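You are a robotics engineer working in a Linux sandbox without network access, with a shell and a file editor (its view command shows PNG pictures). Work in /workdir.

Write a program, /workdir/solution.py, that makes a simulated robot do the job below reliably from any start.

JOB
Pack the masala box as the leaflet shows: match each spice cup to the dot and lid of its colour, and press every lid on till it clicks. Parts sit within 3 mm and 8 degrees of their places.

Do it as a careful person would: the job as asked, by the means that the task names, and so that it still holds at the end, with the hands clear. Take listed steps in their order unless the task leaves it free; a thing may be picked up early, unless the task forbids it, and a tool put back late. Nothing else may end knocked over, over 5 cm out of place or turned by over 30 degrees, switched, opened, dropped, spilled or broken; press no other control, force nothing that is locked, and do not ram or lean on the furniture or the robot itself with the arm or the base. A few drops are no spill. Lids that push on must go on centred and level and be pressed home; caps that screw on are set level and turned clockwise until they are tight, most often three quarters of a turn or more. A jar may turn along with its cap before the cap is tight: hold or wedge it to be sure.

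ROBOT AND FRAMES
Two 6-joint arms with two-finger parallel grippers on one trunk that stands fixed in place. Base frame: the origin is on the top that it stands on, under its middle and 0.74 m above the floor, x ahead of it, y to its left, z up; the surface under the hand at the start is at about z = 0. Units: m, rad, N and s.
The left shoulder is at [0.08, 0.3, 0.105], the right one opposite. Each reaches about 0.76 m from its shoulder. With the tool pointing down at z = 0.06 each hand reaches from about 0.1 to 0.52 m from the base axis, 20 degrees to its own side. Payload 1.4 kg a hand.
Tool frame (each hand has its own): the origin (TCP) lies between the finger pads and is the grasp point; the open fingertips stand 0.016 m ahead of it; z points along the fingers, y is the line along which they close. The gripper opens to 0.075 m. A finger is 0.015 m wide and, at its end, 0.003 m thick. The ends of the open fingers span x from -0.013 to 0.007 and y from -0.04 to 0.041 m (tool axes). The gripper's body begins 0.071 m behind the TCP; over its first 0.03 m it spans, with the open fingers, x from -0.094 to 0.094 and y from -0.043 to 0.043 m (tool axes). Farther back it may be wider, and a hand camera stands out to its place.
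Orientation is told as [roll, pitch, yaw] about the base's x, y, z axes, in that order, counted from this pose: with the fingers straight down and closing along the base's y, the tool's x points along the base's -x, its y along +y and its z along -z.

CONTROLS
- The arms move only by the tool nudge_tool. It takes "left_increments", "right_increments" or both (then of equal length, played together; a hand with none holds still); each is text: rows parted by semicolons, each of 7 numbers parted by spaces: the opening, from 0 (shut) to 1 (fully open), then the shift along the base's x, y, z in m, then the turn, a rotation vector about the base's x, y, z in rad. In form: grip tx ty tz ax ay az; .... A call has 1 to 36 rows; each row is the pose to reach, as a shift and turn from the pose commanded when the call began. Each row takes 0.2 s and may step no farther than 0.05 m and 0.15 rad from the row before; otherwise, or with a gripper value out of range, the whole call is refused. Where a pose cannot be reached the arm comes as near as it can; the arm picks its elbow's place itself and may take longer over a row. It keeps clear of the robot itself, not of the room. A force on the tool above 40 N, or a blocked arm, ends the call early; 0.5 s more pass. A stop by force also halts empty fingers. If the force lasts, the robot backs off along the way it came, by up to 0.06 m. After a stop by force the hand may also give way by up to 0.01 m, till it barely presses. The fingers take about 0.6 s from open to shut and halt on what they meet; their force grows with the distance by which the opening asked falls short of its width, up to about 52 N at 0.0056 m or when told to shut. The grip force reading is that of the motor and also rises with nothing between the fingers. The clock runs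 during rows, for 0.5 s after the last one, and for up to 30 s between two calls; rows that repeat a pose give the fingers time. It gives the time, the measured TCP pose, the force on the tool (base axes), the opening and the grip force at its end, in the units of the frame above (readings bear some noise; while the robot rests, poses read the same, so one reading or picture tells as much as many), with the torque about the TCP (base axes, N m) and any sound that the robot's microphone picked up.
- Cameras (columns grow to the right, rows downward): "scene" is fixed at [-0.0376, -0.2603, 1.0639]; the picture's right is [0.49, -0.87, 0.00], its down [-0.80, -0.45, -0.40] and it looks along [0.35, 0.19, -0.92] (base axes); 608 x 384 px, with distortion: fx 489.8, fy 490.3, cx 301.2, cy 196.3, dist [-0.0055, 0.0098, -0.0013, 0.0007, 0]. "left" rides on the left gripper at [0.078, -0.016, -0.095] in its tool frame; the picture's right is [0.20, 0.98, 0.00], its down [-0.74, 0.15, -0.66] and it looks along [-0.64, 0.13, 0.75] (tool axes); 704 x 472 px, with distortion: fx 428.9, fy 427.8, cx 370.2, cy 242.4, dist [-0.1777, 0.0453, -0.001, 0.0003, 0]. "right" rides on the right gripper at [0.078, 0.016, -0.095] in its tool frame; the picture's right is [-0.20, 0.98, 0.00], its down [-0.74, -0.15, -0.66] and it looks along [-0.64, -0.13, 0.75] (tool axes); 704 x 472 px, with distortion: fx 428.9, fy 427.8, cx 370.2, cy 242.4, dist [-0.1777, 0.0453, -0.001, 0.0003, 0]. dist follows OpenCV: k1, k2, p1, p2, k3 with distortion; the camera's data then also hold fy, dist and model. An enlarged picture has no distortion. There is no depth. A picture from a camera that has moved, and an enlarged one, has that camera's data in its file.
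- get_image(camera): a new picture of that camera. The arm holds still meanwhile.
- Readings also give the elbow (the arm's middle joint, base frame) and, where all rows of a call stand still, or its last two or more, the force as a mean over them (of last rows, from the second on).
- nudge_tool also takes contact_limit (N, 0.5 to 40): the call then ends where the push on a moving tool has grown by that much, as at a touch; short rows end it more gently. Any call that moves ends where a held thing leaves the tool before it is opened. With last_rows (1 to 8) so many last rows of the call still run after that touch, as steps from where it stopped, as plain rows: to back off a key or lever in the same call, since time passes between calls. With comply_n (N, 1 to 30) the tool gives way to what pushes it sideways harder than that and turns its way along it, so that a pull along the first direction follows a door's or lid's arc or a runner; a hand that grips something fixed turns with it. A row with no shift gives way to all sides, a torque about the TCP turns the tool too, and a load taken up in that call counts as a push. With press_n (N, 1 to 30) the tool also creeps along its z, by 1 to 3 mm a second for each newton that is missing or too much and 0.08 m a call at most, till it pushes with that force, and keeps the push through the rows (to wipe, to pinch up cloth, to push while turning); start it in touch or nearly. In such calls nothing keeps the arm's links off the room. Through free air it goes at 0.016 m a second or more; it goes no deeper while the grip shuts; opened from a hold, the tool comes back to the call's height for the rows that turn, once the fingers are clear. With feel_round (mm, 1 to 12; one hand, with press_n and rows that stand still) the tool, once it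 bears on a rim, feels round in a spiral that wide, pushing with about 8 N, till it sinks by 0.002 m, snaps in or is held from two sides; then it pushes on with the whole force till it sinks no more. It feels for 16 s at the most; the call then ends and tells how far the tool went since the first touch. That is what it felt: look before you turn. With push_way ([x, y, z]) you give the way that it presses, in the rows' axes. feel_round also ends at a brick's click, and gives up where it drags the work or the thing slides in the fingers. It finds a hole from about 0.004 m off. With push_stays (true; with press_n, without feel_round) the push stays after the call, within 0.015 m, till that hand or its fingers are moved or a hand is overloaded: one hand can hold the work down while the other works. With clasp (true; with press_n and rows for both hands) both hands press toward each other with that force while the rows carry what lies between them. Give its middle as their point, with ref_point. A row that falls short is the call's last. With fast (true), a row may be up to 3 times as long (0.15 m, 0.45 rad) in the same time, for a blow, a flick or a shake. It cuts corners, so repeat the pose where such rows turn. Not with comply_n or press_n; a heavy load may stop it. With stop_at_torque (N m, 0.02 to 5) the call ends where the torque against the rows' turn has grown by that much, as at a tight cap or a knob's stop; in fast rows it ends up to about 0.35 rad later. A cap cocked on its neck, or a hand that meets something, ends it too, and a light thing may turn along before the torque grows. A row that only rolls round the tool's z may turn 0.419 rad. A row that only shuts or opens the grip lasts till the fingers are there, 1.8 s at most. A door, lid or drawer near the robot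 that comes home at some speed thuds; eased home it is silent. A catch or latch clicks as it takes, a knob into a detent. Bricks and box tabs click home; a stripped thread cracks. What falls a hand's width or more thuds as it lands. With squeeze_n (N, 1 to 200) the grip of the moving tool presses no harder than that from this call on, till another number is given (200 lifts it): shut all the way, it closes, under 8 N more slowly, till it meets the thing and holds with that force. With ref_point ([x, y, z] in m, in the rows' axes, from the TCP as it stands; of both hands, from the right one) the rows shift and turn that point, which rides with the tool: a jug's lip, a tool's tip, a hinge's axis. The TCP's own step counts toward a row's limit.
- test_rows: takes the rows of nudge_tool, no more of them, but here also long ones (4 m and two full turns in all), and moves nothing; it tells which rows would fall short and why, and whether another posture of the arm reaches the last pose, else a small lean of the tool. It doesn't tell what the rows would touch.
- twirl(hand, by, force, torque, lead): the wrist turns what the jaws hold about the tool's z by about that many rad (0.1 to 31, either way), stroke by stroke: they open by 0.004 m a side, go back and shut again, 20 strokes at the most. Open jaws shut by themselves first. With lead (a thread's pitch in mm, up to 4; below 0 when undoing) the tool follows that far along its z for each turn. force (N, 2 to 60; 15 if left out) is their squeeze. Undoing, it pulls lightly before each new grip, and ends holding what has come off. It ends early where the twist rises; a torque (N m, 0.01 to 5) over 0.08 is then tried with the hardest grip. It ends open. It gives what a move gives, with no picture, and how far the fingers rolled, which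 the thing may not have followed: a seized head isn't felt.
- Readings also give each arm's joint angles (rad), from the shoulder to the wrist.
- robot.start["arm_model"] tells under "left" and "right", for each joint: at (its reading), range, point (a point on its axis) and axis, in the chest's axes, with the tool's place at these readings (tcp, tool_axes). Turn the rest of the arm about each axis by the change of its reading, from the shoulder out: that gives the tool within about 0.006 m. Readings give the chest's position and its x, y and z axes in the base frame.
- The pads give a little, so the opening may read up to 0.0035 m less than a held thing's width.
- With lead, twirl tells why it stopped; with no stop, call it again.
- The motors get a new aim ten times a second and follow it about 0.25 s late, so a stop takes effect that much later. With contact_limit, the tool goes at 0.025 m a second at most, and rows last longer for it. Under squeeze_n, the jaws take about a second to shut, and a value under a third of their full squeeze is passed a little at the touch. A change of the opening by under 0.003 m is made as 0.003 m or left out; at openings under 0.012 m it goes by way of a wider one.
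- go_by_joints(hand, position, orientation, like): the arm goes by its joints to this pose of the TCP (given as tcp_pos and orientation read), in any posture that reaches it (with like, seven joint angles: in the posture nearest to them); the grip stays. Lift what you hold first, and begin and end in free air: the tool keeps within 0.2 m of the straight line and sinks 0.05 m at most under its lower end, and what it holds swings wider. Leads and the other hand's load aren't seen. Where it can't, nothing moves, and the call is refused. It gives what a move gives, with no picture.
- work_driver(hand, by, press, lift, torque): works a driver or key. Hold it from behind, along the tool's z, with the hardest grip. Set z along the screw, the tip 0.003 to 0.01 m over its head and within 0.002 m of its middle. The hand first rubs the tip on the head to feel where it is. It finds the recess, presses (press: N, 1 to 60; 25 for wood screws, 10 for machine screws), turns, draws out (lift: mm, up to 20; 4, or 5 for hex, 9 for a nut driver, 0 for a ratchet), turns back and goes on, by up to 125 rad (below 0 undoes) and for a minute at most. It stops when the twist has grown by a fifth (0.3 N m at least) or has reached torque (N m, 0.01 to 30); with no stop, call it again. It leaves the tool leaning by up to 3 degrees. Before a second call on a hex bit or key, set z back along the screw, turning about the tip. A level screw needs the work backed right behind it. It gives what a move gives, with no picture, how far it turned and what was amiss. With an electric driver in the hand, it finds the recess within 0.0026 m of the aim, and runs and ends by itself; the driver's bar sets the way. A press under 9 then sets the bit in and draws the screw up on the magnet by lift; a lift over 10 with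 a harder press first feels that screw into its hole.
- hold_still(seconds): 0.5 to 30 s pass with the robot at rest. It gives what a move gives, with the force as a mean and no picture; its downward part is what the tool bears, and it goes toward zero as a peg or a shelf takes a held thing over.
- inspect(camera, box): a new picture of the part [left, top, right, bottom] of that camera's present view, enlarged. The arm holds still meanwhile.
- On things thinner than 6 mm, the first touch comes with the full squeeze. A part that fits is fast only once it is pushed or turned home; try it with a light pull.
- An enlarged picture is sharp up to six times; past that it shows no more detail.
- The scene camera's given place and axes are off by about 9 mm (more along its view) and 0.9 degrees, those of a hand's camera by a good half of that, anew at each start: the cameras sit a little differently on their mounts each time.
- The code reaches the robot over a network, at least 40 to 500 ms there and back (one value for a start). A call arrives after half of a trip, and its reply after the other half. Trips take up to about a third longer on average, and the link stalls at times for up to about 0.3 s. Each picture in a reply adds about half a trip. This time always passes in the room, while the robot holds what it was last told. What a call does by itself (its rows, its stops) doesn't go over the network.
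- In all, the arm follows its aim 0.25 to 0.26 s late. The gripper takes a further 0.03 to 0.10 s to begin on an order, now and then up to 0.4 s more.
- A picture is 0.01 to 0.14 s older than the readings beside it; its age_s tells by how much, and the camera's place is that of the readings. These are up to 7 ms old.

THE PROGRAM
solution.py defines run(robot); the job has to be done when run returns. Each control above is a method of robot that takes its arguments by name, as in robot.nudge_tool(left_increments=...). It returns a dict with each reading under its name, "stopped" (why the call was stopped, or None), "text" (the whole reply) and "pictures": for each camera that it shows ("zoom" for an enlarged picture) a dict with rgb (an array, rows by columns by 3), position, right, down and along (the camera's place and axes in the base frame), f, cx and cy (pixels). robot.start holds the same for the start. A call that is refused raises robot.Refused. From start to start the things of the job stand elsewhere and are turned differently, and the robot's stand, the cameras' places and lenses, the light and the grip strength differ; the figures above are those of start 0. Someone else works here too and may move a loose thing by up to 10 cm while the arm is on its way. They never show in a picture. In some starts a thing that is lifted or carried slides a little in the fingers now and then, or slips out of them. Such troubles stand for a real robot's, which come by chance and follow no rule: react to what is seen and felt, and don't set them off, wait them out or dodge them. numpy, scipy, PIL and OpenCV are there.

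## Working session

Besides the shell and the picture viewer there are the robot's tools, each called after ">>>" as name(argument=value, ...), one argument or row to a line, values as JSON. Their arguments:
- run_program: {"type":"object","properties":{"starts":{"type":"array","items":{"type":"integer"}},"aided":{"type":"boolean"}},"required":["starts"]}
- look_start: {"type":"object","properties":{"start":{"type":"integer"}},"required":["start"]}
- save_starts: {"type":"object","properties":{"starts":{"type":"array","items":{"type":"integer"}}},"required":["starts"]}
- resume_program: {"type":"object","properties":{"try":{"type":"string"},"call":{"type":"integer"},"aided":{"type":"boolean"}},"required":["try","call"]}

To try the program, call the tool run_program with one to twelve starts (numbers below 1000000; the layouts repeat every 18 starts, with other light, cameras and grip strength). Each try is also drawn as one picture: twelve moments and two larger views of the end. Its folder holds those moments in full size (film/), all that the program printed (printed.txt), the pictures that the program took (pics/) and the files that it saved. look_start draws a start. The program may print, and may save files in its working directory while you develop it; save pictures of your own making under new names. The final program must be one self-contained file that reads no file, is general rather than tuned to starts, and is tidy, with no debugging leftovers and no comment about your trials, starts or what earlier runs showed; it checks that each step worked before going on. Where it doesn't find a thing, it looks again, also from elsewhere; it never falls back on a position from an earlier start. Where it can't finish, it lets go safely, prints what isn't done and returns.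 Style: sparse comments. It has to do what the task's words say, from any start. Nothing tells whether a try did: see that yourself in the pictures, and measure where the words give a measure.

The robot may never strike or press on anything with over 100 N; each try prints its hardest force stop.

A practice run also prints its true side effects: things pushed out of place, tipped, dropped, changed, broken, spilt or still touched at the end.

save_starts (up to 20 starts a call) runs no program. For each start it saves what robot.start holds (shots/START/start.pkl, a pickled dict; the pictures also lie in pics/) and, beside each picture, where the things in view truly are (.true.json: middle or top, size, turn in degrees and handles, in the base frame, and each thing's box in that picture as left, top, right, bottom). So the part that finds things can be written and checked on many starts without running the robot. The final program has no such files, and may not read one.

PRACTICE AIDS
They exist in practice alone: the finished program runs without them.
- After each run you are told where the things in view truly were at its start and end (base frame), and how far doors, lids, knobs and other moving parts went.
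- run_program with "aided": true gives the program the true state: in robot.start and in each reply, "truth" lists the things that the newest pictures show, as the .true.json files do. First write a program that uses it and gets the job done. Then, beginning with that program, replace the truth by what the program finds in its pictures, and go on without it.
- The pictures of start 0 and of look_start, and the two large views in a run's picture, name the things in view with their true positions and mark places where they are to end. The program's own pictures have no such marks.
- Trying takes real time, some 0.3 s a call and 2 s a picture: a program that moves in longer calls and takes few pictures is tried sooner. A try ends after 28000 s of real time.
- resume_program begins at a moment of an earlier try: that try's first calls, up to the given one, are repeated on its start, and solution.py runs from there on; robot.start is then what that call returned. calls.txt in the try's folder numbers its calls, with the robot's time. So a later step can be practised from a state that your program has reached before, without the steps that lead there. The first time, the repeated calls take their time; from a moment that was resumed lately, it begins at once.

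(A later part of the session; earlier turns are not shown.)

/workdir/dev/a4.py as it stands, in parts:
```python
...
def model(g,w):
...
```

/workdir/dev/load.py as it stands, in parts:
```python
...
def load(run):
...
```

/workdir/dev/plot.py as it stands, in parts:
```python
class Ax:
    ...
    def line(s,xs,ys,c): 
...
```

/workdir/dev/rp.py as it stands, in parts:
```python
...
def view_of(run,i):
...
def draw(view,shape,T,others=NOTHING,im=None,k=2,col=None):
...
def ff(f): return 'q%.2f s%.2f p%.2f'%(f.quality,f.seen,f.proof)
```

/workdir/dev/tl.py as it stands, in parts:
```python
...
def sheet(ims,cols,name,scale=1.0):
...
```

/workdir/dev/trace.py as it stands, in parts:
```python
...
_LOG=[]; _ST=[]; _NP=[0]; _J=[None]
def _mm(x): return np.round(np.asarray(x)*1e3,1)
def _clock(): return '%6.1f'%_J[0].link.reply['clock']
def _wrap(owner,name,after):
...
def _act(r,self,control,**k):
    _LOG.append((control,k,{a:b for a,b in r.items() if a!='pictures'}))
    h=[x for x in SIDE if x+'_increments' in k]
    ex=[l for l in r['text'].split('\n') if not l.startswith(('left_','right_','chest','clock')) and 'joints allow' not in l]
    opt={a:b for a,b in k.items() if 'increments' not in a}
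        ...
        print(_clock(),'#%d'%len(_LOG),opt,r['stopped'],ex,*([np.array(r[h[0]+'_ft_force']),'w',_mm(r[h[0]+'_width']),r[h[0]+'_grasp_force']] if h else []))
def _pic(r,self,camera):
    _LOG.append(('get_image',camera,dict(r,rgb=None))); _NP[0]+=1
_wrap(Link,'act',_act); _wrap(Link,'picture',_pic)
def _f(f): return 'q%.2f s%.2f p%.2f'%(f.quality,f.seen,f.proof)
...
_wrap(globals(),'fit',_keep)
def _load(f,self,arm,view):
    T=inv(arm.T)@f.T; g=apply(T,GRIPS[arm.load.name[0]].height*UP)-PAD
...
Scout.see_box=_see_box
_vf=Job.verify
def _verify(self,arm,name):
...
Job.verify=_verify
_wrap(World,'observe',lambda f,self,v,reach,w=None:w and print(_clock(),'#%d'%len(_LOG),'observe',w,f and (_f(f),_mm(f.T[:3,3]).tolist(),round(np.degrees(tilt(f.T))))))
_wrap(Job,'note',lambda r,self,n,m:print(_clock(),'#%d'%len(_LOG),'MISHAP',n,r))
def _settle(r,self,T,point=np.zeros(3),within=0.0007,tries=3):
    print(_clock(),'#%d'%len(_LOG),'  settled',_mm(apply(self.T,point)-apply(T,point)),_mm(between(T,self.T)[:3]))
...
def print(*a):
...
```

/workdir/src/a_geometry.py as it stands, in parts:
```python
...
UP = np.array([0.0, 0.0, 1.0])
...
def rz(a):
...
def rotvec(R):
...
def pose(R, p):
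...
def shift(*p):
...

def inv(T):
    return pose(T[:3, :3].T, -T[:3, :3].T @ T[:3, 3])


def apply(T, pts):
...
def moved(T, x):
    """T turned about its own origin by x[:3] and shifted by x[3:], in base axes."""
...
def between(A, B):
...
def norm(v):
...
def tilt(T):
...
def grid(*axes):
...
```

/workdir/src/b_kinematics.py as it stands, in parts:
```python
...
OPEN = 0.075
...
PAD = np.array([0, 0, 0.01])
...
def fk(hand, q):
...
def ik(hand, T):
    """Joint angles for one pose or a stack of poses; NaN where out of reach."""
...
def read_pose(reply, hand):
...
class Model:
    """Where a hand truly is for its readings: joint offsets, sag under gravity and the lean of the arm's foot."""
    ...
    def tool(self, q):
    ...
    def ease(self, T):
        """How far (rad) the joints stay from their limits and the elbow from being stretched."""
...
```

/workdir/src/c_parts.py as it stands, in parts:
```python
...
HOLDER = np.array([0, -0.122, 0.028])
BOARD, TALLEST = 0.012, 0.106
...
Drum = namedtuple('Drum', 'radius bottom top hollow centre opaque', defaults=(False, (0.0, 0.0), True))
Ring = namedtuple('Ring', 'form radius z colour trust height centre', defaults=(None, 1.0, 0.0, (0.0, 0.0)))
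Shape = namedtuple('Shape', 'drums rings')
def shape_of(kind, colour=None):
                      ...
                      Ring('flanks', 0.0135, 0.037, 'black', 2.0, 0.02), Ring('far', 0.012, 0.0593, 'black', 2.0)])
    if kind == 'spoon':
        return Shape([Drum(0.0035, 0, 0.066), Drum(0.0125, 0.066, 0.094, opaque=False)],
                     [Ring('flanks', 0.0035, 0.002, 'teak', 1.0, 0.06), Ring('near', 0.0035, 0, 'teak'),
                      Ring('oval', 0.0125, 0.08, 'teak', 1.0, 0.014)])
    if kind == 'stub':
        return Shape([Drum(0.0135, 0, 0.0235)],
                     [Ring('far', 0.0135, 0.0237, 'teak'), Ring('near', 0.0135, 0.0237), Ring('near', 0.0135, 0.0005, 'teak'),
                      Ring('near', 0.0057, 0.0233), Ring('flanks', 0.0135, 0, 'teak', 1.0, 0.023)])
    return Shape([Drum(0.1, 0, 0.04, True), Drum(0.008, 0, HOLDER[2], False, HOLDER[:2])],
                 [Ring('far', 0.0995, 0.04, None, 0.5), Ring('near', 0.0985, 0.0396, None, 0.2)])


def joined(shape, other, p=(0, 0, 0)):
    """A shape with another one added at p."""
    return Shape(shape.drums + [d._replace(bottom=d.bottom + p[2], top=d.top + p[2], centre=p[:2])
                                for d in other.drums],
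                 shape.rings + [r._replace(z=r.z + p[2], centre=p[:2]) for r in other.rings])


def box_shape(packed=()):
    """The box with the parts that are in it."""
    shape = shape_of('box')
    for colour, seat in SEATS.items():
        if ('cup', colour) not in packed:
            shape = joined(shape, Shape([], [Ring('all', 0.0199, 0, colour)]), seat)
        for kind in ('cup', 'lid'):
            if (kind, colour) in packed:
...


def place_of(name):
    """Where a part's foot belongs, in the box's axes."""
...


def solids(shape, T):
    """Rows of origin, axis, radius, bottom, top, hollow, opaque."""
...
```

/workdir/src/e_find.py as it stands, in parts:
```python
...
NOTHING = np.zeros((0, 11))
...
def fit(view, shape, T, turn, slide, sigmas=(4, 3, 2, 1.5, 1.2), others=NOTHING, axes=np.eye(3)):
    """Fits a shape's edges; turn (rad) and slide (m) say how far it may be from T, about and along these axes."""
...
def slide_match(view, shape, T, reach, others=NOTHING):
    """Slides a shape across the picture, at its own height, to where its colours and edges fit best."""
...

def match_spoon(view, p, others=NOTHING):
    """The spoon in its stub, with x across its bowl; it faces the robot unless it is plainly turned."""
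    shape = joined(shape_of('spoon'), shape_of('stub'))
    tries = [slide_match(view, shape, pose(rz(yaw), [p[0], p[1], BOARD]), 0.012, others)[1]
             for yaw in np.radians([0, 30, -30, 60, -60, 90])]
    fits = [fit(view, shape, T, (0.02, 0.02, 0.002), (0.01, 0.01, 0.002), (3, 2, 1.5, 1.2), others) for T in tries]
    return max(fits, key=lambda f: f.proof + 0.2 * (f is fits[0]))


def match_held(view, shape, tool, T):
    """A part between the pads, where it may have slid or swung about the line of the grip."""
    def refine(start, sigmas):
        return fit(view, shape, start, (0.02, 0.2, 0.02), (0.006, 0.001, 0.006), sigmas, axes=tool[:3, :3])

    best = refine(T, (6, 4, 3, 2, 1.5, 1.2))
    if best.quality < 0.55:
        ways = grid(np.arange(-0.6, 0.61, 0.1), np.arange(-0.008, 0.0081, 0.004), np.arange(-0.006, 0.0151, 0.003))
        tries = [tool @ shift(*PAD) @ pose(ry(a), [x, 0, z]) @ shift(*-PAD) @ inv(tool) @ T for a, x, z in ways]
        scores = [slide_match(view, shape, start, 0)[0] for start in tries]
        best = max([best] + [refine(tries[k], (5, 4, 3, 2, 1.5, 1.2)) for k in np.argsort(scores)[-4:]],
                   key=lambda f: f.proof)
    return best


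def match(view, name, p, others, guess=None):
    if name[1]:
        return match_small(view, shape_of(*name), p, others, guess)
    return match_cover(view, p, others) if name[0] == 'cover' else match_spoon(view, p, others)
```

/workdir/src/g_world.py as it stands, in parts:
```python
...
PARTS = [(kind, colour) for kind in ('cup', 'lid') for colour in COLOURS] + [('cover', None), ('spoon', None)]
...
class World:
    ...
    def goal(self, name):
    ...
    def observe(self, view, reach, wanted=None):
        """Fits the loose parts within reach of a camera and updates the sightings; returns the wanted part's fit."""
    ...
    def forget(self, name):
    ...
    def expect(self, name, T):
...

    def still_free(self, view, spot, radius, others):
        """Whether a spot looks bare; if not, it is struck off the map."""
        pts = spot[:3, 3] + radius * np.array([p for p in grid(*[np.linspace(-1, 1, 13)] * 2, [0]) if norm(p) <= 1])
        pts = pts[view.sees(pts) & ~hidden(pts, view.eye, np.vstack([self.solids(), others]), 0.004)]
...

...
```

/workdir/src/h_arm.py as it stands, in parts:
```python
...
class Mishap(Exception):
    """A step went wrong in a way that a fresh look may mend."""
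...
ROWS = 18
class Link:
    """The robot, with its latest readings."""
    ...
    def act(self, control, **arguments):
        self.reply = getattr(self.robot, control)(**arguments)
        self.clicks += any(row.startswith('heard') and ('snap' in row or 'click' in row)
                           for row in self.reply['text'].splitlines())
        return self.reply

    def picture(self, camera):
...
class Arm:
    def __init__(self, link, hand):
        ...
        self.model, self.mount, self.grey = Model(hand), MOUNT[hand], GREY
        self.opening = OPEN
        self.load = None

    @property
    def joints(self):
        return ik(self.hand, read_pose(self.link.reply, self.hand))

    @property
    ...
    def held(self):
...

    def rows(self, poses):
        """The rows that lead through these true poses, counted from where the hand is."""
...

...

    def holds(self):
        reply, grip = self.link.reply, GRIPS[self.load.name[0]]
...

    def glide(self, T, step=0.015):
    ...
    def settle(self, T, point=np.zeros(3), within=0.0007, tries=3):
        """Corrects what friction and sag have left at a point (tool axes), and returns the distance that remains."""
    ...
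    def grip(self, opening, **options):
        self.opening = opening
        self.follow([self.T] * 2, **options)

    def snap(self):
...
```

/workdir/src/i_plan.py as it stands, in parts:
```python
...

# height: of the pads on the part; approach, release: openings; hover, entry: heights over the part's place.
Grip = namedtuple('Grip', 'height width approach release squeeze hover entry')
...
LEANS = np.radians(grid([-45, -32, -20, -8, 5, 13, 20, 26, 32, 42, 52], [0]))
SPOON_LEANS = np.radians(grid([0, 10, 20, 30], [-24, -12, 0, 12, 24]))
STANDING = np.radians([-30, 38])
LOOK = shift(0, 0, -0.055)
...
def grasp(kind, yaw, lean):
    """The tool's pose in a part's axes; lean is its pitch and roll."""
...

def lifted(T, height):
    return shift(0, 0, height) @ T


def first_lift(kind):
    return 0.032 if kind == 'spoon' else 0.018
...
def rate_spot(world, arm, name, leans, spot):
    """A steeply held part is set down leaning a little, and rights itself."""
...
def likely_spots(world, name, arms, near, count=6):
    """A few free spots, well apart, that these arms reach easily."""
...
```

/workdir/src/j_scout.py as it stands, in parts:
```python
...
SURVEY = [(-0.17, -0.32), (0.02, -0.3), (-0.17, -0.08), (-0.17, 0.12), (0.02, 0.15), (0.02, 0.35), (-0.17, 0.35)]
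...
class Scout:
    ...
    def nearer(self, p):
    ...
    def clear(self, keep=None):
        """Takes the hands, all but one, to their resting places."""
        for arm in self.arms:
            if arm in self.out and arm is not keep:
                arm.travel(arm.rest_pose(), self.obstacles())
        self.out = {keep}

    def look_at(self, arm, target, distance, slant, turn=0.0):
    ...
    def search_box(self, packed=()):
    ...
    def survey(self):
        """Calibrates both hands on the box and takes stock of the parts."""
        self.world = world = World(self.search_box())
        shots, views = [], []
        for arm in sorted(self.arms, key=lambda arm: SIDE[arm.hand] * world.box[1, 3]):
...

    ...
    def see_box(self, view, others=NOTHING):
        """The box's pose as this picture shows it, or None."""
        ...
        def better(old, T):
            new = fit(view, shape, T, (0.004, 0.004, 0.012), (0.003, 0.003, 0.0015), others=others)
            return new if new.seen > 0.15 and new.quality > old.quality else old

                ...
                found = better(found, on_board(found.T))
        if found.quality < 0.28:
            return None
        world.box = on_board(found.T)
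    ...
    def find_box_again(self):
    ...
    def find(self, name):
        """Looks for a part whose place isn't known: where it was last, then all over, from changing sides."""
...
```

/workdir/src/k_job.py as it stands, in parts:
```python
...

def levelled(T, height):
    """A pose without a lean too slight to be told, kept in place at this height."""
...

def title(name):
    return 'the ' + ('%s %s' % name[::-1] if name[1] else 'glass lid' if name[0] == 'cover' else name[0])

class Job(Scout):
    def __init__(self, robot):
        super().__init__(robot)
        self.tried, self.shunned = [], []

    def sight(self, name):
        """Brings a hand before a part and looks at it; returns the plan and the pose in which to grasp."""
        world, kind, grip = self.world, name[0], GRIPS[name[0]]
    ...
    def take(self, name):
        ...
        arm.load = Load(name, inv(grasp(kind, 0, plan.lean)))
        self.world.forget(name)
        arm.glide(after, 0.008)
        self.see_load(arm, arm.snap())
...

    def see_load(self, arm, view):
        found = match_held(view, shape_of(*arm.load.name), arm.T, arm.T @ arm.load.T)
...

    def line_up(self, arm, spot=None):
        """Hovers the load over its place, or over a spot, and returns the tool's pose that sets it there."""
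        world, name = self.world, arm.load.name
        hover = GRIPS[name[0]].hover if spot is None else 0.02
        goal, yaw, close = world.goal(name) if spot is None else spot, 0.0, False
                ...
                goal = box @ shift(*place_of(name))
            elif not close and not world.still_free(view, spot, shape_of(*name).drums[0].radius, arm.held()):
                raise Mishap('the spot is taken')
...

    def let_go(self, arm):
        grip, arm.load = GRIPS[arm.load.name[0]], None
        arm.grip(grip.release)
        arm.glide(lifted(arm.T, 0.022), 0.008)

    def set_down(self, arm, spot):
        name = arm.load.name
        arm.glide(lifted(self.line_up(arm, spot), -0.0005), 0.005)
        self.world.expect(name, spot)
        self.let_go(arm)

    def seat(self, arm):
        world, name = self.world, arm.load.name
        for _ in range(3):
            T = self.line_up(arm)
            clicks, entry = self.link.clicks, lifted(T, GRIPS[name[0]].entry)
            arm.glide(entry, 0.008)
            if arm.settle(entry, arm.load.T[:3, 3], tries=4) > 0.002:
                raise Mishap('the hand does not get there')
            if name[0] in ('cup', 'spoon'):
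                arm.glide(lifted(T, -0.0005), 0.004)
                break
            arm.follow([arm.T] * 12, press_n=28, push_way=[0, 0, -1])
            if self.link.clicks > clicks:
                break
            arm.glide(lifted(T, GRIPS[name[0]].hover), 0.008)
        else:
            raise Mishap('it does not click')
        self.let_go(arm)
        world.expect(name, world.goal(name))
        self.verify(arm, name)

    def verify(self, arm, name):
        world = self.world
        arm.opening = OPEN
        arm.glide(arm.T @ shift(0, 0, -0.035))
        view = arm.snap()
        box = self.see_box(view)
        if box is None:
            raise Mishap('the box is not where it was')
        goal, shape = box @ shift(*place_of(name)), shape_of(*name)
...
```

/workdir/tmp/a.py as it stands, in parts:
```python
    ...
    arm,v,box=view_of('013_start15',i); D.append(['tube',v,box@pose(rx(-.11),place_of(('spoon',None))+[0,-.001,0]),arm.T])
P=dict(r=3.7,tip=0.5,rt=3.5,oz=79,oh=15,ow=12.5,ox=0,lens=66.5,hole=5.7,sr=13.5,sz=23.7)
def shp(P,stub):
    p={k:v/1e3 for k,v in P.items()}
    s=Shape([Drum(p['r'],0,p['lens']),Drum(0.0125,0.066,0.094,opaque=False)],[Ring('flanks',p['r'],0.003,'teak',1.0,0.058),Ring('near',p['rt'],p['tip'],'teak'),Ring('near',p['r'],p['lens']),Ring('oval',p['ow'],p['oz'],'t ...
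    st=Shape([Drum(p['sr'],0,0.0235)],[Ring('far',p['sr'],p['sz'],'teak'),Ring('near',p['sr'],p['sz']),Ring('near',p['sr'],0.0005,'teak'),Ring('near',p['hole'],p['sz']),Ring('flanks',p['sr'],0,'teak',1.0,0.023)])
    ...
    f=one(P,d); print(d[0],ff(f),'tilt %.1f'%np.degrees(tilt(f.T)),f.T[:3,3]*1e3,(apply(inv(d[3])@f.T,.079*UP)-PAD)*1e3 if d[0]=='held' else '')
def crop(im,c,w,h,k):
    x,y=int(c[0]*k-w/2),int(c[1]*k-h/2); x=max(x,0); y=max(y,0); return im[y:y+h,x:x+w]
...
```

View /workdir/tmp/a.png

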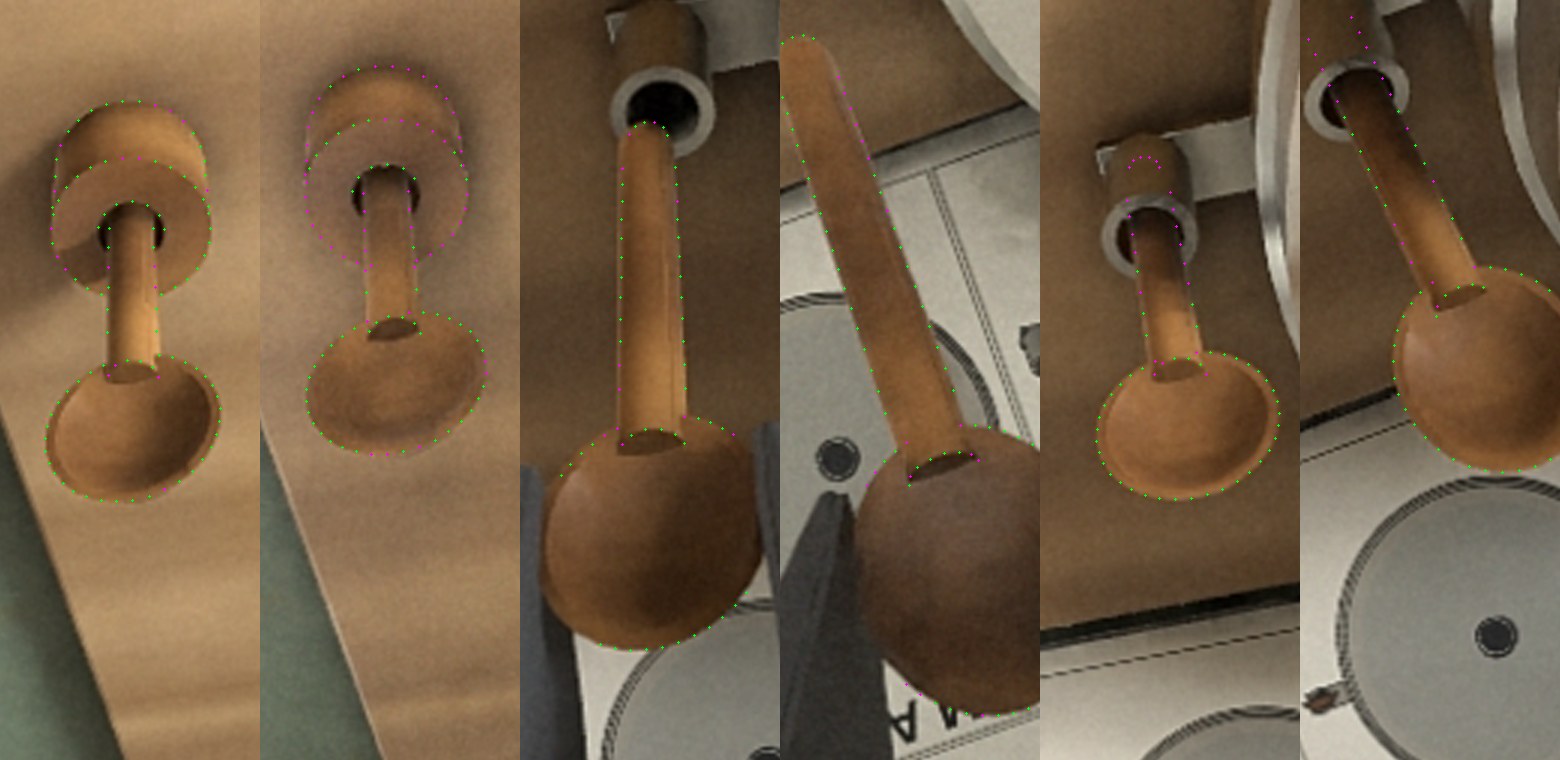

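```bash
cd /workdir && python - <<'E'
s=open('tmp/a.py').read()
s=s.replace("P=dict(r=3.7,tip=0.5,rt=3.5,oz=79,oh=15,ow=12.5,ox=0,lens=66.5,hole=5.7,sr=13.5,sz=23.7)","P=dict(r=3.7,rt=3.0,oh=16,ow=12.6,ox=-1,lens=66.5,hole=5.7,sr=13.7,sz=22.5)")
s=s.replace("    p={k:v/1e3 for k,v in P.items()}\n","    p={k:v/1e3 for k,v in P.items()}; p['tip']=0; p['oz']=.094-p['oh']\n")
s=s[:s.index("def crop")]
exec(s)
E
```

```text
0.5048499893981236
0.508 {'r': 3.7, 'rt': 3.0, 'oh': 16, 'ow': 12.6, 'ox': -1, 'lens': 66.5, 'hole': 5.7, 'sr': 13.7, 'sz': 23.5}
0.513 {'r': 3.7, 'rt': 3.4, 'oh': 16, 'ow': 12.8, 'ox': -1, 'lens': 66.5, 'hole': 5.7, 'sr': 13.7, 'sz': 23.0}
0.523 {'r': 3.8, 'rt': 3.3, 'oh': 16.25, 'ow': 12.8, 'ox': -1.25, 'lens': 66.25, 'hole': 5.7, 'sr': 13.8, 'sz': 22.75}
stub q0.57 s1.00 p0.59 tilt 0.4 [ 274.64 -530.7    10.94] 
stub q0.38 s1.00 p0.16 tilt 0.7 [ 263.12 -432.68    9.97] 
stub q0.47 s0.86 p0.32 tilt 1.9 [ 261.86 -432.98   10.29] 
stub q0.52 s1.00 p0.50 tilt 0.4 [ 263.43 -432.02   12.05] 
held q0.61 s0.72 p0.29 tilt 1.2 [ 274.05 -532.27   45.34] [ 0.18 -0.13 -2.5 ]
held q0.52 s0.74 p0.21 tilt 3.5 [ 431.97 -295.36   48.64] [-2.21 -0.55  0.57]
held q0.48 s0.78 p0.20 tilt 1.2 [ 262.32 -432.93   44.32] [-2.61  0.01 -0.33]
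held q0.53 s0.77 p0.24 tilt 0.5 [ 426.25 -191.94   93.66] [-1.01  0.28 -2.51]
tube q0.54 s0.79 p0.24 tilt 3.8 [ 435.17 -293.75   14.4 ] 
tube q0.50 s0.77 p0.21 tilt 3.7 [ 434.68 -294.11   15.29] 
tube q0.60 s0.77 p0.31 tilt 4.9 [ 433.59 -292.51   13.84] 
tube q0.56 s0.79 p0.27 tilt 5.4 [ 434.36 -294.11   14.09] 
```

```bash
cd /workdir && cat > dev/ed.py <<'E'
def sub(path,old,new):
    s=open('/workdir/src/'+path).read(); assert s.count(old)==1,(path,s.count(old),old); open('/workdir/src/'+path,'w').write(s.replace(old,new))
def span(path,a,b,new):
    s=open('/workdir/src/'+path).read(); i=s.index(a); j=len(s) if b is None else s.index(b,i); open('/workdir/src/'+path,'w').write(s[:i]+new+s[j:])
E
python - <<'E'
exec(open('/workdir/dev/ed.py').read())
# shapes
span('c_parts.py',"    if kind == 'spoon':","def box_shape",'''    if kind == 'spoon':
        return Shape([Drum(0.0038, 0, 0.0663), Drum(0.0125, 0.062, 0.094, opaque=False)],
                     [Ring('flanks', 0.0038, 0.003, 'teak', 1.0, 0.058), Ring('near', 0.0032, 0, 'teak', 2.0),
                      Ring('near', 0.0038, 0.0663, None, 2.0),
                      Ring('oval', 0.0127, 0.0778, 'teak', 1.0, 0.0162, (-0.0011, 0.0))])
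    if kind == 'stub':
        return Shape([Drum(0.0137, 0, 0.023)],
                     [Ring('far', 0.0137, 0.023, 'teak'), Ring('near', 0.0137, 0.023), Ring('near', 0.0137, 0, 'teak'),
                      Ring('near', 0.0057, 0.023, None, 2.0), Ring('flanks', 0.0137, 0, 'teak', 1.0, 0.023)])
    if kind == 'holder':
        return Shape([Drum(0.008, 0, HOLDER[2])],
                     [Ring('all', 0.008, HOLDER[2], None, 3.0), Ring('hole', 0.0056, HOLDER[2], None, 3.0)])
    return joined(Shape([Drum(0.1, 0, 0.04, True)],
                        [Ring('far', 0.0995, 0.04, None, 0.5), Ring('near', 0.0985, 0.0396, None, 0.2)]),
                  shape_of('holder'), HOLDER * [1, 1, 0])


def joined(shape, other, p=(0, 0, 0)):
    """A shape with another one added at p."""
    drums = [d._replace(bottom=d.bottom + p[2], top=d.top + p[2], centre=np.add(d.centre, p[:2])) for d in other.drums]
    rings = [r._replace(z=r.z + p[2], centre=np.add(r.centre, p[:2])) for r in other.rings]
    return Shape(shape.drums + drums, shape.rings + rings)


''')
span('c_parts.py',"        for kind in ('cup', 'lid'):","def place_of",'''    for name in sorted(packed, key=str):
        if name[0] != 'spoon':
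            shape = joined(shape, shape_of(*name), place_of(name))
    return shape


''')
span('e_find.py',"def match_spoon","def match(view",'''def match_spoon(view, p, others=NOTHING):
    """The spoon in its stub, with x across its bowl; it faces the robot unless it is plainly turned."""
    spoon, stub = shape_of('spoon'), shape_of('stub')

    def refine(yaw):
        T = slide_match(view, joined(spoon, stub), pose(rz(yaw), [p[0], p[1], BOARD]), 0.012, others)[1]
        T = fit(view, joined(spoon, stub), T, (0.01, 0.01, 0.002), (0.01, 0.01, 0.001), (3, 2, 1.5, 1.2), others).T
        return fit(view, spoon, T, 1e-4, 1e-5, (1.2,), np.vstack([others, solids(stub, T)]))

    fits = [refine(yaw) for yaw in np.radians([0, 30, -30, 60, -60, 90])]
    return max(fits, key=lambda f: f.proof + 0.1 * (f is fits[0]))


def match_held(view, shape, tool, T, slide, others=NOTHING):
    """A part between the pads, where it may have swung about the line of the grip, or slid by about that much."""
    pivot = shift(*apply(inv(T) @ tool, PAD))
    shape = joined(Shape([], []), shape, -pivot[:3, 3])

    def refine(start, sigmas):
        return fit(view, shape, start, (0.02, 0.2, 0.02), (slide, 0.001, slide), sigmas, others, tool[:3, :3])

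    best = refine(T @ pivot, (6, 4, 3, 2, 1.5, 1.2))
    if best.quality < 0.5:
        ways = grid(np.arange(-0.6, 0.61, 0.1), np.arange(-0.008, 0.0081, 0.004), np.arange(-0.006, 0.0151, 0.003))
        tries = [moved(T @ pivot, np.r_[a * tool[:3, 1], tool[:3, :3] @ [x, 0, z]]) for a, x, z in ways]
        scores = [slide_match(view, shape, start, 0, others)[0] for start in tries]
        fits = [best] + [refine(tries[k], (5, 4, 3, 2, 1.5, 1.2)) for k in np.argsort(scores)[-4:]]
        best = max(fits, key=lambda f: f.proof + 0.05 * (f is best))
    return best._replace(T=best.T @ inv(pivot))


''')
# arm
sub('h_arm.py',"""        self.reply = getattr(self.robot, control)(**arguments)
""","""        try:
            self.reply = getattr(self.robot, control)(**arguments)
        except self.robot.Refused as refusal:
            raise Mishap('a move was refused (%s)' % refusal) from refusal
""")
sub('h_arm.py',"""        self.opening = OPEN
        self.load = None

    @property
    def joints(self):
        return ik(self.hand, read_pose(self.link.reply, self.hand))
""","""        self.opening, self.load = OPEN, None
        # The reading that the present command stands for; the rows of a call count from it.
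        self.aim = self.reading

    @property
    def reading(self):
        return read_pose(self.link.reply, self.hand)

    @property
    def joints(self):
        return ik(self.hand, self.reading)
""")
span('h_arm.py',"    def rows(self, poses):","    def holds",'''    def aims(self, poses):
        """The readings at which the tool is truly in these poses."""
        aims = [fk(self.hand, self.model.joints(T)) for T in poses]
        if not np.isfinite(aims).all():
            raise Mishap('a pose is out of reach')
        return aims

    def rows(self, aims):
        moves = [between(self.aim, T) for A, B in zip([self.aim] + aims, aims) for T in line(A, B, 0.048, 0.125)]
        text = '; '.join(' '.join('%.5f' % v for v in (self.opening / OPEN, *x[3:], *x[:3])) for x in moves)
        return {self.hand + '_increments': text}

    def reaches(self, poses):
        return 'fall short' not in self.link.robot.test_rows(**self.rows(self.aims(poses)))['text']

    def send(self, aims, **options):
        """Plays rows and returns why they stopped, if they did. Half of a small miss is put down to chance."""
        stopped = self.link.act('nudge_tool', **self.rows(aims), **options)['stopped']
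        miss = between(aims[-1], self.reading)
        self.aim = moved(aims[-1], miss if stopped or norm(miss[3:]) > 0.004 else miss / 2)
        if self.load and not self.holds():
            raise Mishap('it slipped out of the fingers')
        return stopped

    def follow(self, poses):
        for first in range(0, len(poses), ROWS):
            stopped = self.send(self.aims(poses[first:first + ROWS]))
            if stopped:
                raise Mishap('the hand was %s' % stopped)

    def press(self, force):
        """Pushes straight down, then takes most of the push off again."""
        if not self.send([self.aim] * 12, press_n=force, push_way=[0, 0, -1]):
            self.send([lifted(self.aim, 0.006), lifted(self.aim, 0.012)])

''')
sub('h_arm.py',"        self.follow([self.T] * 2, **options)","        self.send([self.aim] * 2, **options)")
sub('i_plan.py','''def lifted(T, height):
    return shift(0, 0, height) @ T


''','')
sub('a_geometry.py','def inv(T):','''def lifted(T, height):
    return shift(0, 0, height) @ T


def inv(T):''')
span('i_plan.py',"# height:","LEANS =",'''# height: of the pads on the part; approach, release: openings; hover, entry: heights over the part's place;
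# slide: how freely a picture may move the part between the pads.
Grip = namedtuple('Grip', 'height width approach release squeeze hover entry slide')
GRIPS = {'cup': Grip(0.024, 0.052, 0.07, 0.057, 25, 0.046, 0.009, 0.006),
         'lid': Grip(0.0195, 0.014, 0.036, 0.028, 40, 0.014, 0.009, 0.006),
         'cover': Grip(0.046, 0.027, 0.05, 0.045, 200, 0.02, 0.012, 0.006),
         'spoon': Grip(0.078, 0.025, 0.045, 0.042, 20, 0.033, 0.028, 0.0002)}
''')
sub('i_plan.py',"grid([0, 10, 20, 30], [-24","grid([-8, 2, 12, 22], [-24")
sub('j_scout.py',"            return new if new.seen > 0.15 and new.quality > old.quality else old","            return new if new.seen > 0.07 and new.quality > old.quality else old")
sub('j_scout.py',"        if found.quality < 0.28:\n","        if found.quality < 0.28 or found.quality < 0.5 - found.seen:\n")
E
cat > tmp/a.py <<'E'
exec(open('dev/rp.py').read())
print('standing / empty stub')
for run,i,p in (('013_start15',399,[.2738,-.5305,0]),('013_start0',405,[.262,-.432,0]),('013_start0',411,[.261,-.433,0]),('013_start0',409,[.263,-.4314,0]),('013_start15',471,[.2738,-.5305,0]),('013_start15',473,[.2738,-.5305,0]),('013_start0',440,[.263,-.4314,0]),('013_start0',442,[.263,-.4314,0])):
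    arm,v,box=view_of(run,i); f=match_spoon(v,np.array(p)); print(i,ff(f),f.T[:3,3]*1e3,np.degrees(rotvec(f.T[:3,:3])))
for run,i,lean in (('013_start15',404,[10,0]),('013_start15',406,[10,0]),('013_start15',408,[10,0]),('013_start0',416,[30,12]),('013_start0',418,[30,12])):
    arm,v,box=view_of(run,i); T=arm.T@inv(grasp('spoon',0,np.radians(lean)))@shift(0,0,-.001); f=match_held(v,shape_of('spoon'),arm.T,T,0.0002); print(i,ff(f),between(T,f.T)*1e3)
P=set(PARTS[:15])
for run,i in (('013_start15',406),('013_start15',408),('013_start15',418),('013_start15',420),('013_start0',407),('013_start0',430),('013_start0',418)):
    arm,v,box=view_of(run,i); f=fit(v,box_shape(P),box,(0.004,0.004,0.012),(0.003,0.003,0.0015)); print(i,ff(f),between(box,f.T)*1e3)
    if i==408: sheet([draw(v,box_shape(P),f.T)[:500,500:]],1,'a')
E
python tmp/a.py
```

```text
standing / empty stub
399 q0.56 s0.82 p0.29 [ 274.14 -530.59   11.95] [ 0.05  0.03 -0.  ]
405 q0.48 s0.81 p0.16 [ 262.38 -432.47   11.84] [-0.3   0.16 -0.  ]
411 q0.51 s0.78 p0.21 [ 260.78 -433.1    12.15] [-0.5   0.51 -0.  ]
409 q0.60 s0.80 p0.31 [ 263.33 -431.83   12.23] [ 0.01  0.19 -0.  ]
471 q0.06 s0.31 p-0.12 [ 272.95 -530.32   11.92] [-0.02  0.02  0.  ]
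473 q0.04 s0.78 p-0.27 [ 272.62 -530.88   11.86] [-0.03 -0.06 -0.  ]
440 q0.03 s0.73 p-0.28 [ 263.74 -431.88   11.75] [-0.11  0.06  0.  ]
442 q0.02 s0.79 p-0.30 [ 260.47 -431.83   12.03] [0.02 0.04 0.  ]
404 q0.57 s0.71 p0.18 [ -4.23 -17.76   4.47   0.61  -0.38   2.68]
406 q0.60 s0.72 p0.20 [ -2.85 -20.45   2.04   0.87  -0.14   2.64]
408 q0.53 s0.72 p0.15 [ -6.67 -22.02   2.8    1.06  -0.36   2.66]
416 q0.46 s0.77 p0.13 [  3.69 -34.11  -9.3    1.34   0.1    2.94]
418 q0.50 s0.79 p0.15 [  0.88 -30.36  -6.77   1.11  -0.07   2.9 ]
406 q0.44 s0.49 p1.54 [ 6.2   0.37  2.1   2.12  1.48 -1.92]
408 q0.42 s0.49 p1.48 [ 8.75 -1.1   0.78  1.82  1.28 -1.22]
418 q0.40 s0.48 p1.35 [ 7.77 -0.33  0.41  1.76  1.43 -0.51]
420 q0.43 s0.90 p3.42 [ 3.53 -3.18  9.69  0.23  1.21  0.24]
407 q0.40 s0.86 p2.17 [ 7.33 -3.94  9.63  1.04  2.42  0.51]
430 q0.40 s0.87 p2.24 [ 5.01 -2.24  6.07  1.    0.82 -0.69]
418 q0.34 s0.17 p0.31 [-1.71  0.88  0.68 -2.75  0.38 -2.15]
```

View /workdir/tmp/a.png

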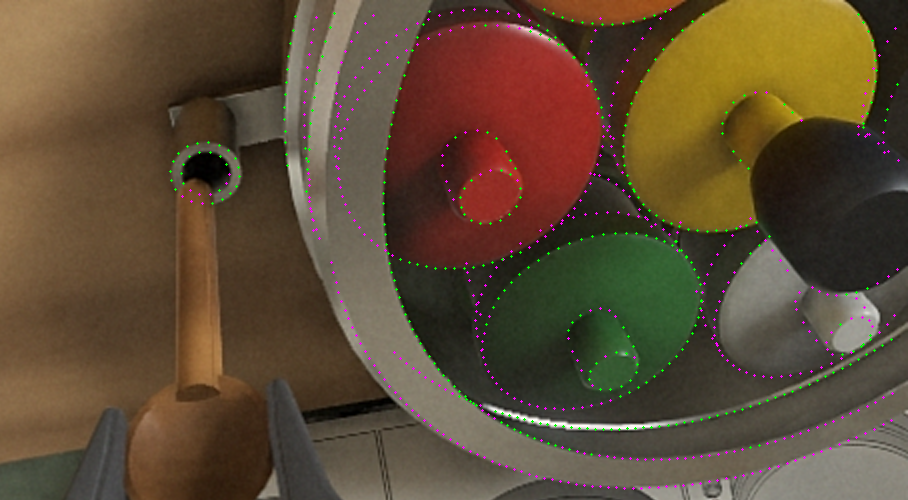

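```bash
cd /workdir && python - <<'E'
exec(open('/workdir/dev/ed.py').read())
sub('h_arm.py',"    def holds(self):",'''    def lower(self, T, force):
        """Goes down to a pose until something is felt, and returns the height that is left."""
        self.send(self.aims(line(self.T, T, 0.003)), contact_limit=force)
        return self.T[2, 3] - T[2, 3]

    def holds(self):''')
span('k_job.py',"class Job(Scout):","    def sight",'''class Job(Scout):
    def __init__(self, robot):
        super().__init__(robot)
        self.tried, self.shunned = [], []
        self.origin, self.delivered = None, False

''')
sub('k_job.py',"""        self.world.forget(name)
        arm.glide(after""","""        self.origin = self.world.loose[name]
        self.world.forget(name)
        arm.glide(after""")
span('k_job.py',"    def see_load","    def line_up",'''    def see_load(self, arm, view, others=NOTHING):
        name = arm.load.name
        found = match_held(view, shape_of(*name), arm.T, arm.T @ arm.load.T, GRIPS[name[0]].slide, others)
        if found.quality > 0.3:
            arm.load = arm.load._replace(T=inv(arm.T) @ found.T)
        return found

''')
sub('k_job.py',"hover = GRIPS[name[0]].hover if spot is None else 0.02","hover = GRIPS[name[0]].hover if spot is None else first_lift(name[0])")
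sub('k_job.py',"            elif not close and not world.still_free(view, spot, shape_of(*name).drums[0].radius, arm.held()):","            elif not (close or name[0] == 'spoon' or world.still_free(view, spot, name, arm.held())):")
sub('g_world.py',"""    def still_free(self, view, spot, radius, others):
        \"\"\"Whether a spot looks bare; if not, it is struck off the map.\"\"\"
""","""    def still_free(self, view, spot, name, others):
        \"\"\"Whether a part's spot looks bare; if not, it is struck off the map.\"\"\"
        radius = shape_of(*name).drums[0].radius
""")
span('k_job.py',"    def let_go",None,'''    def let_go(self, arm):
        grip, arm.load = GRIPS[arm.load.name[0]], None
        arm.grip(grip.release)
        arm.glide(lifted(arm.T, 0.022), 0.008)

    def set_down(self, arm, spot):
        name = arm.load.name
        arm.lower(lifted(self.line_up(arm, spot), -0.0005), 12)
        self.world.expect(name, spot)
        self.let_go(arm)

    def put_in(self, arm, T):
        """Takes the load the last of its way to the tool's pose T; returns whether it got there."""
        name, clicks = arm.load.name, self.link.clicks
        if name[0] in ('lid', 'cover'):
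            for force in (28, 30):
                arm.press(force)
                if self.link.clicks > clicks:
                    return True
            return False
        if arm.lower(lifted(T, -0.0005), 12) > 0.004:
            return False
        if name[0] == 'cup':
            return True
        view = arm.snap()
        box = self.see_box(view, arm.held())
        return box is not None and sits(self.see_load(arm, view, solids(shape_of('box'), box)), name, box)

    def seat(self, arm):
        """Puts the load in its place, lets go and returns a picture of it."""
        name, grip = arm.load.name, GRIPS[arm.load.name[0]]
        for _ in range(3):
            T = self.line_up(arm)
            entry = lifted(T, grip.entry)
            arm.glide(entry, 0.008)
            if arm.settle(entry, arm.load.T[:3, 3], tries=4) < 0.002 and self.put_in(arm, T):
                break
            arm.glide(lifted(T, grip.hover), 0.008)
        else:
            raise Mishap('it does not go in')
        self.delivered = True
        self.world.expect(name, self.world.goal(name))
        self.let_go(arm)
        arm.opening = OPEN
        arm.glide(arm.T @ shift(0, 0, -0.035))
        return arm.snap()

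    def confirm(self, name, view):
        """Whether a part shows in its place, in this picture or else from another side."""
        world, p = self.world, self.world.goal(name)[:3, 3] + 0.02 * UP
        slide = (0.005, 0.005, 0.0003 if name[0] == 'spoon' else 0.005)
        for turn in (None, 0.0, 0.9, -0.9):
            view = view if turn is None else self.look_at(self.nearer(p), p, 0.22, 0.55, turn)
            box = self.see_box(view) if view else None
            if box is not None:
                found = fit(view, shape_of(*name), box @ shift(*place_of(name)), (0.1, 0.1, 0.02), slide,
                            (6, 4, 3, 2, 1.5, 1.2), world.solids(name))
                if sits(found, name, box):
                    return True
        return False

    def recover(self):
        """Frees the hands: what is still held is set down, and an empty hand backs off."""
        for arm in self.out - {None}:
            if arm.load and not arm.holds():
                self.world.last_seen[arm.load.name] = np.r_[arm.T[:2, 3], BOARD]
                arm.load = None
            if arm.load is None and arm.opening == 0:
                arm.grip(min(OPEN, arm.width + 0.008))
            ups = [lifted(arm.T, h) for h in (0.04, 0.03, 0.02, 0.01)]
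            if arm.T[2, 3] < 0.11:
                arm.glide(next((T for T in ups if arm.model.ease(T) > 0.02), arm.T @ LOOK), 0.008)
            if arm.load:
                self.see_load(arm, arm.snap())
                name = arm.load.name
                spots = [] if name[0] == 'spoon' else list(likely_spots(self.world, name, [arm], arm.T[:3, 3], 10))
                self.set_down(arm, min(spots, key=lambda s: rate_spot(self.world, arm, name, arm.lean[None], s)[0][0],
                                       default=self.origin))

    def pack(self, name):
        """Brings one part to its place, over a free spot if need be; returns what stands in the way, if anything."""
        self.shunned, self.delivered, trouble, clicks = [], False, None, self.link.clicks
        for _ in range(8):
            try:
                view = None
                if trouble:
                    self.recover()
                    view = self.find_box_again()
                if not self.delivered:
                    if not self.find(name):
                        return 'it is nowhere to be seen'
                    plan = self.take(name)
                    if plan.spot is not None:
                        self.set_down(plan.arm, plan.spot)
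                        trouble = None
                        continue
                    view = self.seat(plan.arm)
                if self.confirm(name, view):
                    self.world.packed.add(name)
                    self.world.forget(name)
                    return None
                self.delivered = self.link.clicks > clicks
                raise Mishap('it does not sit right')
            except Mishap as mishap:
                self.shunned += self.tried
                self.tried, trouble = [], str(mishap)
        return trouble or 'no hand brings it to its place'

    def persist(self, step):
        """Tries a step a few times; returns what stands in the way, if anything."""
        trouble = None
        for _ in range(3):
            try:
                self.recover()
                return step()
            except Mishap as mishap:
                trouble = str(mishap)
        return trouble

    def pack_all(self):
        for step in STEPS:
            troubles = {}
            for name in step + step:
                if name not in self.world.packed:
                    troubles[name] = self.persist(lambda: self.pack(name))
            troubles = ['%s: %s' % (title(name), trouble) for name, trouble in troubles.items() if trouble]
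            if troubles:
                return '; '.join(troubles)
        return None

    def run(self):
        trouble = self.persist(self.survey) or self.pack_all()
        if trouble:
            left = [title(name) for name in PARTS if not self.world or name not in self.world.packed]
            print('Not done: %s. Stopped because of %s.' % (', '.join(left), trouble))
        trouble = self.persist(self.clear)
        if trouble:
            print('Not done: the hands are not clear, as %s.' % trouble)


def run(robot):
    Job(robot).run()
''')
sub('k_job.py',"def title(name):",'''def sits(found, name, box):
    """Whether a fit shows a part in its place. Cups and the spoon have some play there."""
    off = inv(box @ shift(*place_of(name))) @ found.T
    gap = apply(off, 0.025 * UP) - 0.025 * UP
    return found.quality > 0.3 and norm(gap[:2]) < 0.004 and abs(gap[2]) < 0.003 and tilt(off) < MOST_LEAN[name[0]]


def title(name):''')
sub('k_job.py',"def levelled(T",'''STEPS = [PARTS[:1], PARTS[1:7], PARTS[7:14], PARTS[14:15], PARTS[15:]]
MOST_LEAN = {'cup': 0.08, 'lid': 0.08, 'cover': 0.04, 'spoon': 0.13}


def levelled(T''')
sub('j_scout.py',"""        self.world = world = World(self.search_box())
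""","""        for arm in self.arms:
            arm.model = Model(arm.hand)
        self.world = world = World(self.search_box())
""")
sub('e_find.py',"(slide, 0.001, slide), sigmas","(0.006, 0.001, slide), sigmas")
sub('i_plan.py',"0.033, 0.028, 0.0002)","0.033, 0.028, 0.00005)")
s=open('/workdir/dev/trace.py').read()
i=s.index("_vf=Job.verify"); j=s.index("_wrap(World,'observe'")
s=s[:i]+'''def _sits(r,f,name,box):
    off=inv(box@shift(*place_of(name)))@f.T
    print(_clock(),'#%d'%len(_LOG),'SITS' if r else 'NOTSIT',name,_f(f),_mm(apply(off,.025*UP)-.025*UP),'tilt',np.degrees(rotvec(off[:3,:3])))
_wrap(globals(),'sits',_sits)
_wrap(Arm,'lower',lambda r,*a:print(_clock(),'  lowered, left',_mm(r)))
class Mishap(Mishap):
    def __init__(self,m): super().__init__(m); print(_clock(),'#%d'%len(_LOG),'MISHAP',_NOW[0],m[:70])
_NOW=[None]; _pk=Job.pack
def _pack(self,name): _NOW[0]=name; return _pk(self,name)
Job.pack=_pack
'''+s[j:]
s=s.replace("_wrap(Job,'note',lambda r,self,n,m:print(_clock(),'#%d'%len(_LOG),'MISHAP',n,r))\n","")
s=s.replace("def _load(f,self,arm,view):","def _load(f,self,arm,view,*a):")
s=s.replace("not l.startswith(('left_','right_','chest','clock'))","not l.startswith(('left_','right_','chest','clock','stop'))")
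s=s.replace("""def _pic(r,self,camera):
    _LOG.append(('get_image',camera,dict(r,rgb=None))); _NP[0]+=1
_wrap(Link,'act',_act); _wrap(Link,'picture',_pic)""","""def _pic(self,camera):
    R=self.robot.get_image(camera=camera); r=R['pictures'][camera]
    _LOG.append(('get_image',camera,dict(r,rgb=None),R.get('truth'))); _NP[0]+=1
    if R.get('truth') and _NOW[0] and _NOW[0][0]=='spoon':
        print('   truth',[(t['name'],t['centre'],t['yaw'],t['tilt'],t.get('foot_top_z')) for t in R['truth'] if t['name'] in ('spice spoon','masala box')])
    return r
_wrap(Link,'act',_act); Link.picture=_pic""")
open('/workdir/dev/trace.py','w').write(s)
E
cat > dev/mkresume.py <<'E'
# mkresume.py RUN NPACKED : writes tmp/resume.py, which restores the calibration and goes on from part NPACKED
import sys,pickle,base64
L,A,box=pickle.load(open('/workdir/runs/%s/log.pkl'%sys.argv[1],'rb'))[:3]
open('/workdir/tmp/resume.py','w').write('''
import base64 as _b
def _resume(self):
    A,box=_pickle.loads(_b.b64decode(%r))
    for arm,(h,x,m,g) in zip(self.arms,A): arm.model,arm.mount,arm.grey=Model(h,x),m,g
    self.world=w=World(box); w.packed=set(PARTS[:%d]); w.surveyed=len(w.packed)>=15
    w.last_seen[('spoon',None)]=box[:3,3]+[-.16,-.36,0]
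    if not w.surveyed:
        for dx,dy in SURVEY:
            p=box[:3,3]+[dx,dy,0]; v=self.look_at(self.nearer(p),p,.33,.45)
            if v: w.observe(v,.5)
        w.surveyed=True
Job.survey=_resume
'''%(base64.b64encode(pickle.dumps((A,box))),int(sys.argv[2])))
E
grep -n "cover" runs/013_start15/trace.txt | tail -2; sed -n 385,405p runs/013_start15/calls.txt | cut -c1-90; python dev/mkresume.py 013_start15 15; dev/build.sh dev/trace.py tmp/resume.py
```

```text
223: 577.8 #391 load cover q0.45 s0.57 p0.43 pt [-0.8  0.1 -2.2] lean [12.9  0. ] w 25.8
228: 587.9 #397 VERIFY ('cover', None) q0.52 s0.63 p0.89 [-0.1  0.3 -0.3] tilt 0.3
385 546.2 s get_image
386 549.2 s nudge_tool
387 549.3 s get_image
388 551.3 s nudge_tool
389 551.4 s get_image
390 552.4 s nudge_tool
391 553.2 s nudge_tool
392 554.2 s nudge_tool
393 557.3 s nudge_tool
394 559.7 s nudge_tool
395 560.9 s nudge_tool
396 562.2 s nudge_tool
397 562.3 s get_image
398 565.2 s nudge_tool
399 565.3 s get_image
400 565.8 s test_rows
401 567.0 s nudge_tool
402 568.2 s nudge_tool
403 569.4 s nudge_tool
404 570.6 s nudge_tool
405 570.8 s get_image
1674 solution.py
```

```bash
cd /workdir && grep -E " 58[78]\.[0-9] s" runs/013_start15/calls.txt; grep "VERIFY ('cover" runs/013_start0/trace.txt; grep -E " 60[0-6]\.[0-9] s" runs/013_start0/calls.txt
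```

```text
414 587.9 s nudge_tool
415 588.0 s get_image
 601.9 #401 VERIFY ('cover', None) q0.52 s0.60 p0.86 [ 0.  -0.6  0.5] tilt 0.6
418 600.7 s nudge_tool
419 601.9 s nudge_tool
420 602.0 s get_image
421 606.0 s nudge_tool
422 606.1 s get_image
```

>>> resume_program(
  try="013_start15",
  call=415,
  aided=true,
)

```text
start 15: the program ran to its end; ended at 623 s after 27 calls; force stops 0; side effects: none; picture: runs/015_start15/film.png
truly, at the start (base frame, m): chilli cup middle [0.332, 0.015, 0.03], turned -93.0 degrees; fennel cup middle [0.475, 0.156, 0.03], turned 154.0 degrees; mustard cup middle [0.21, 0.123, 0.027], turned 5.0 degrees; cumin cup middle [0.257, -0.003, 0.03], turned -80.0 degrees; coriander cup middle [0.4, 0.09, 0.03], turned -90.0 degrees; spice spoon middle [0.271, -0.53, 0.059], turned -90.0 degrees; spice cup lid middle [0.265, -0.17, 0.025], turned -90.0 degrees; spice cup lid middle [0.309, 0.111, 0.025], turned 131.0 degrees; spice cup lid middle [0.367, -0.357, 0.025], turned -73.0 degrees; spice cup lid middle [0.227, -0.464, 0.025], turned -29.0 degrees; spice cup lid middle [0.265, -0.26, 0.025], turned -90.0 degrees; spice cup lid middle [0.244, 0.238, 0.022], turned -158.0 degrees; spice cup lid middle [0.25, -0.09, 0.025], turned 111.0 degrees; masala box lid middle [0.432, -0.538, 0.042], turned -5.0 degrees; masala box middle [0.43, -0.184, 0.032], turned -90.0 degrees; spice parts board middle [0.38, -0.17, 0.017], turned -90.0 degrees
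truly, at the end (base frame, m): fennel cup middle [0.486, -0.203, 0.034], turned 15.0 degrees; coriander cup middle [0.377, -0.203, 0.034], turned -111.0 degrees; spice cup lid middle [0.432, -0.17, 0.058], turned -103.0 degrees; spice cup lid middle [0.486, -0.203, 0.058], turned -51.0 degrees; spice cup lid middle [0.485, -0.138, 0.058], turned 43.0 degrees; spice cup lid middle [0.432, -0.107, 0.058], turned -74.0 degrees; spice cup lid middle [0.376, -0.139, 0.058], turned -156.0 degrees; masala box lid middle [0.431, -0.17, 0.073], turned 47.0 degrees; spice parts board middle [0.38, -0.17, 0.017], turned -90.0 degrees; masala box middle [0.431, -0.185, 0.032], turned -90.0 degrees
 623.0 end cpu 4 pics 7 calls 26 packed 16
```

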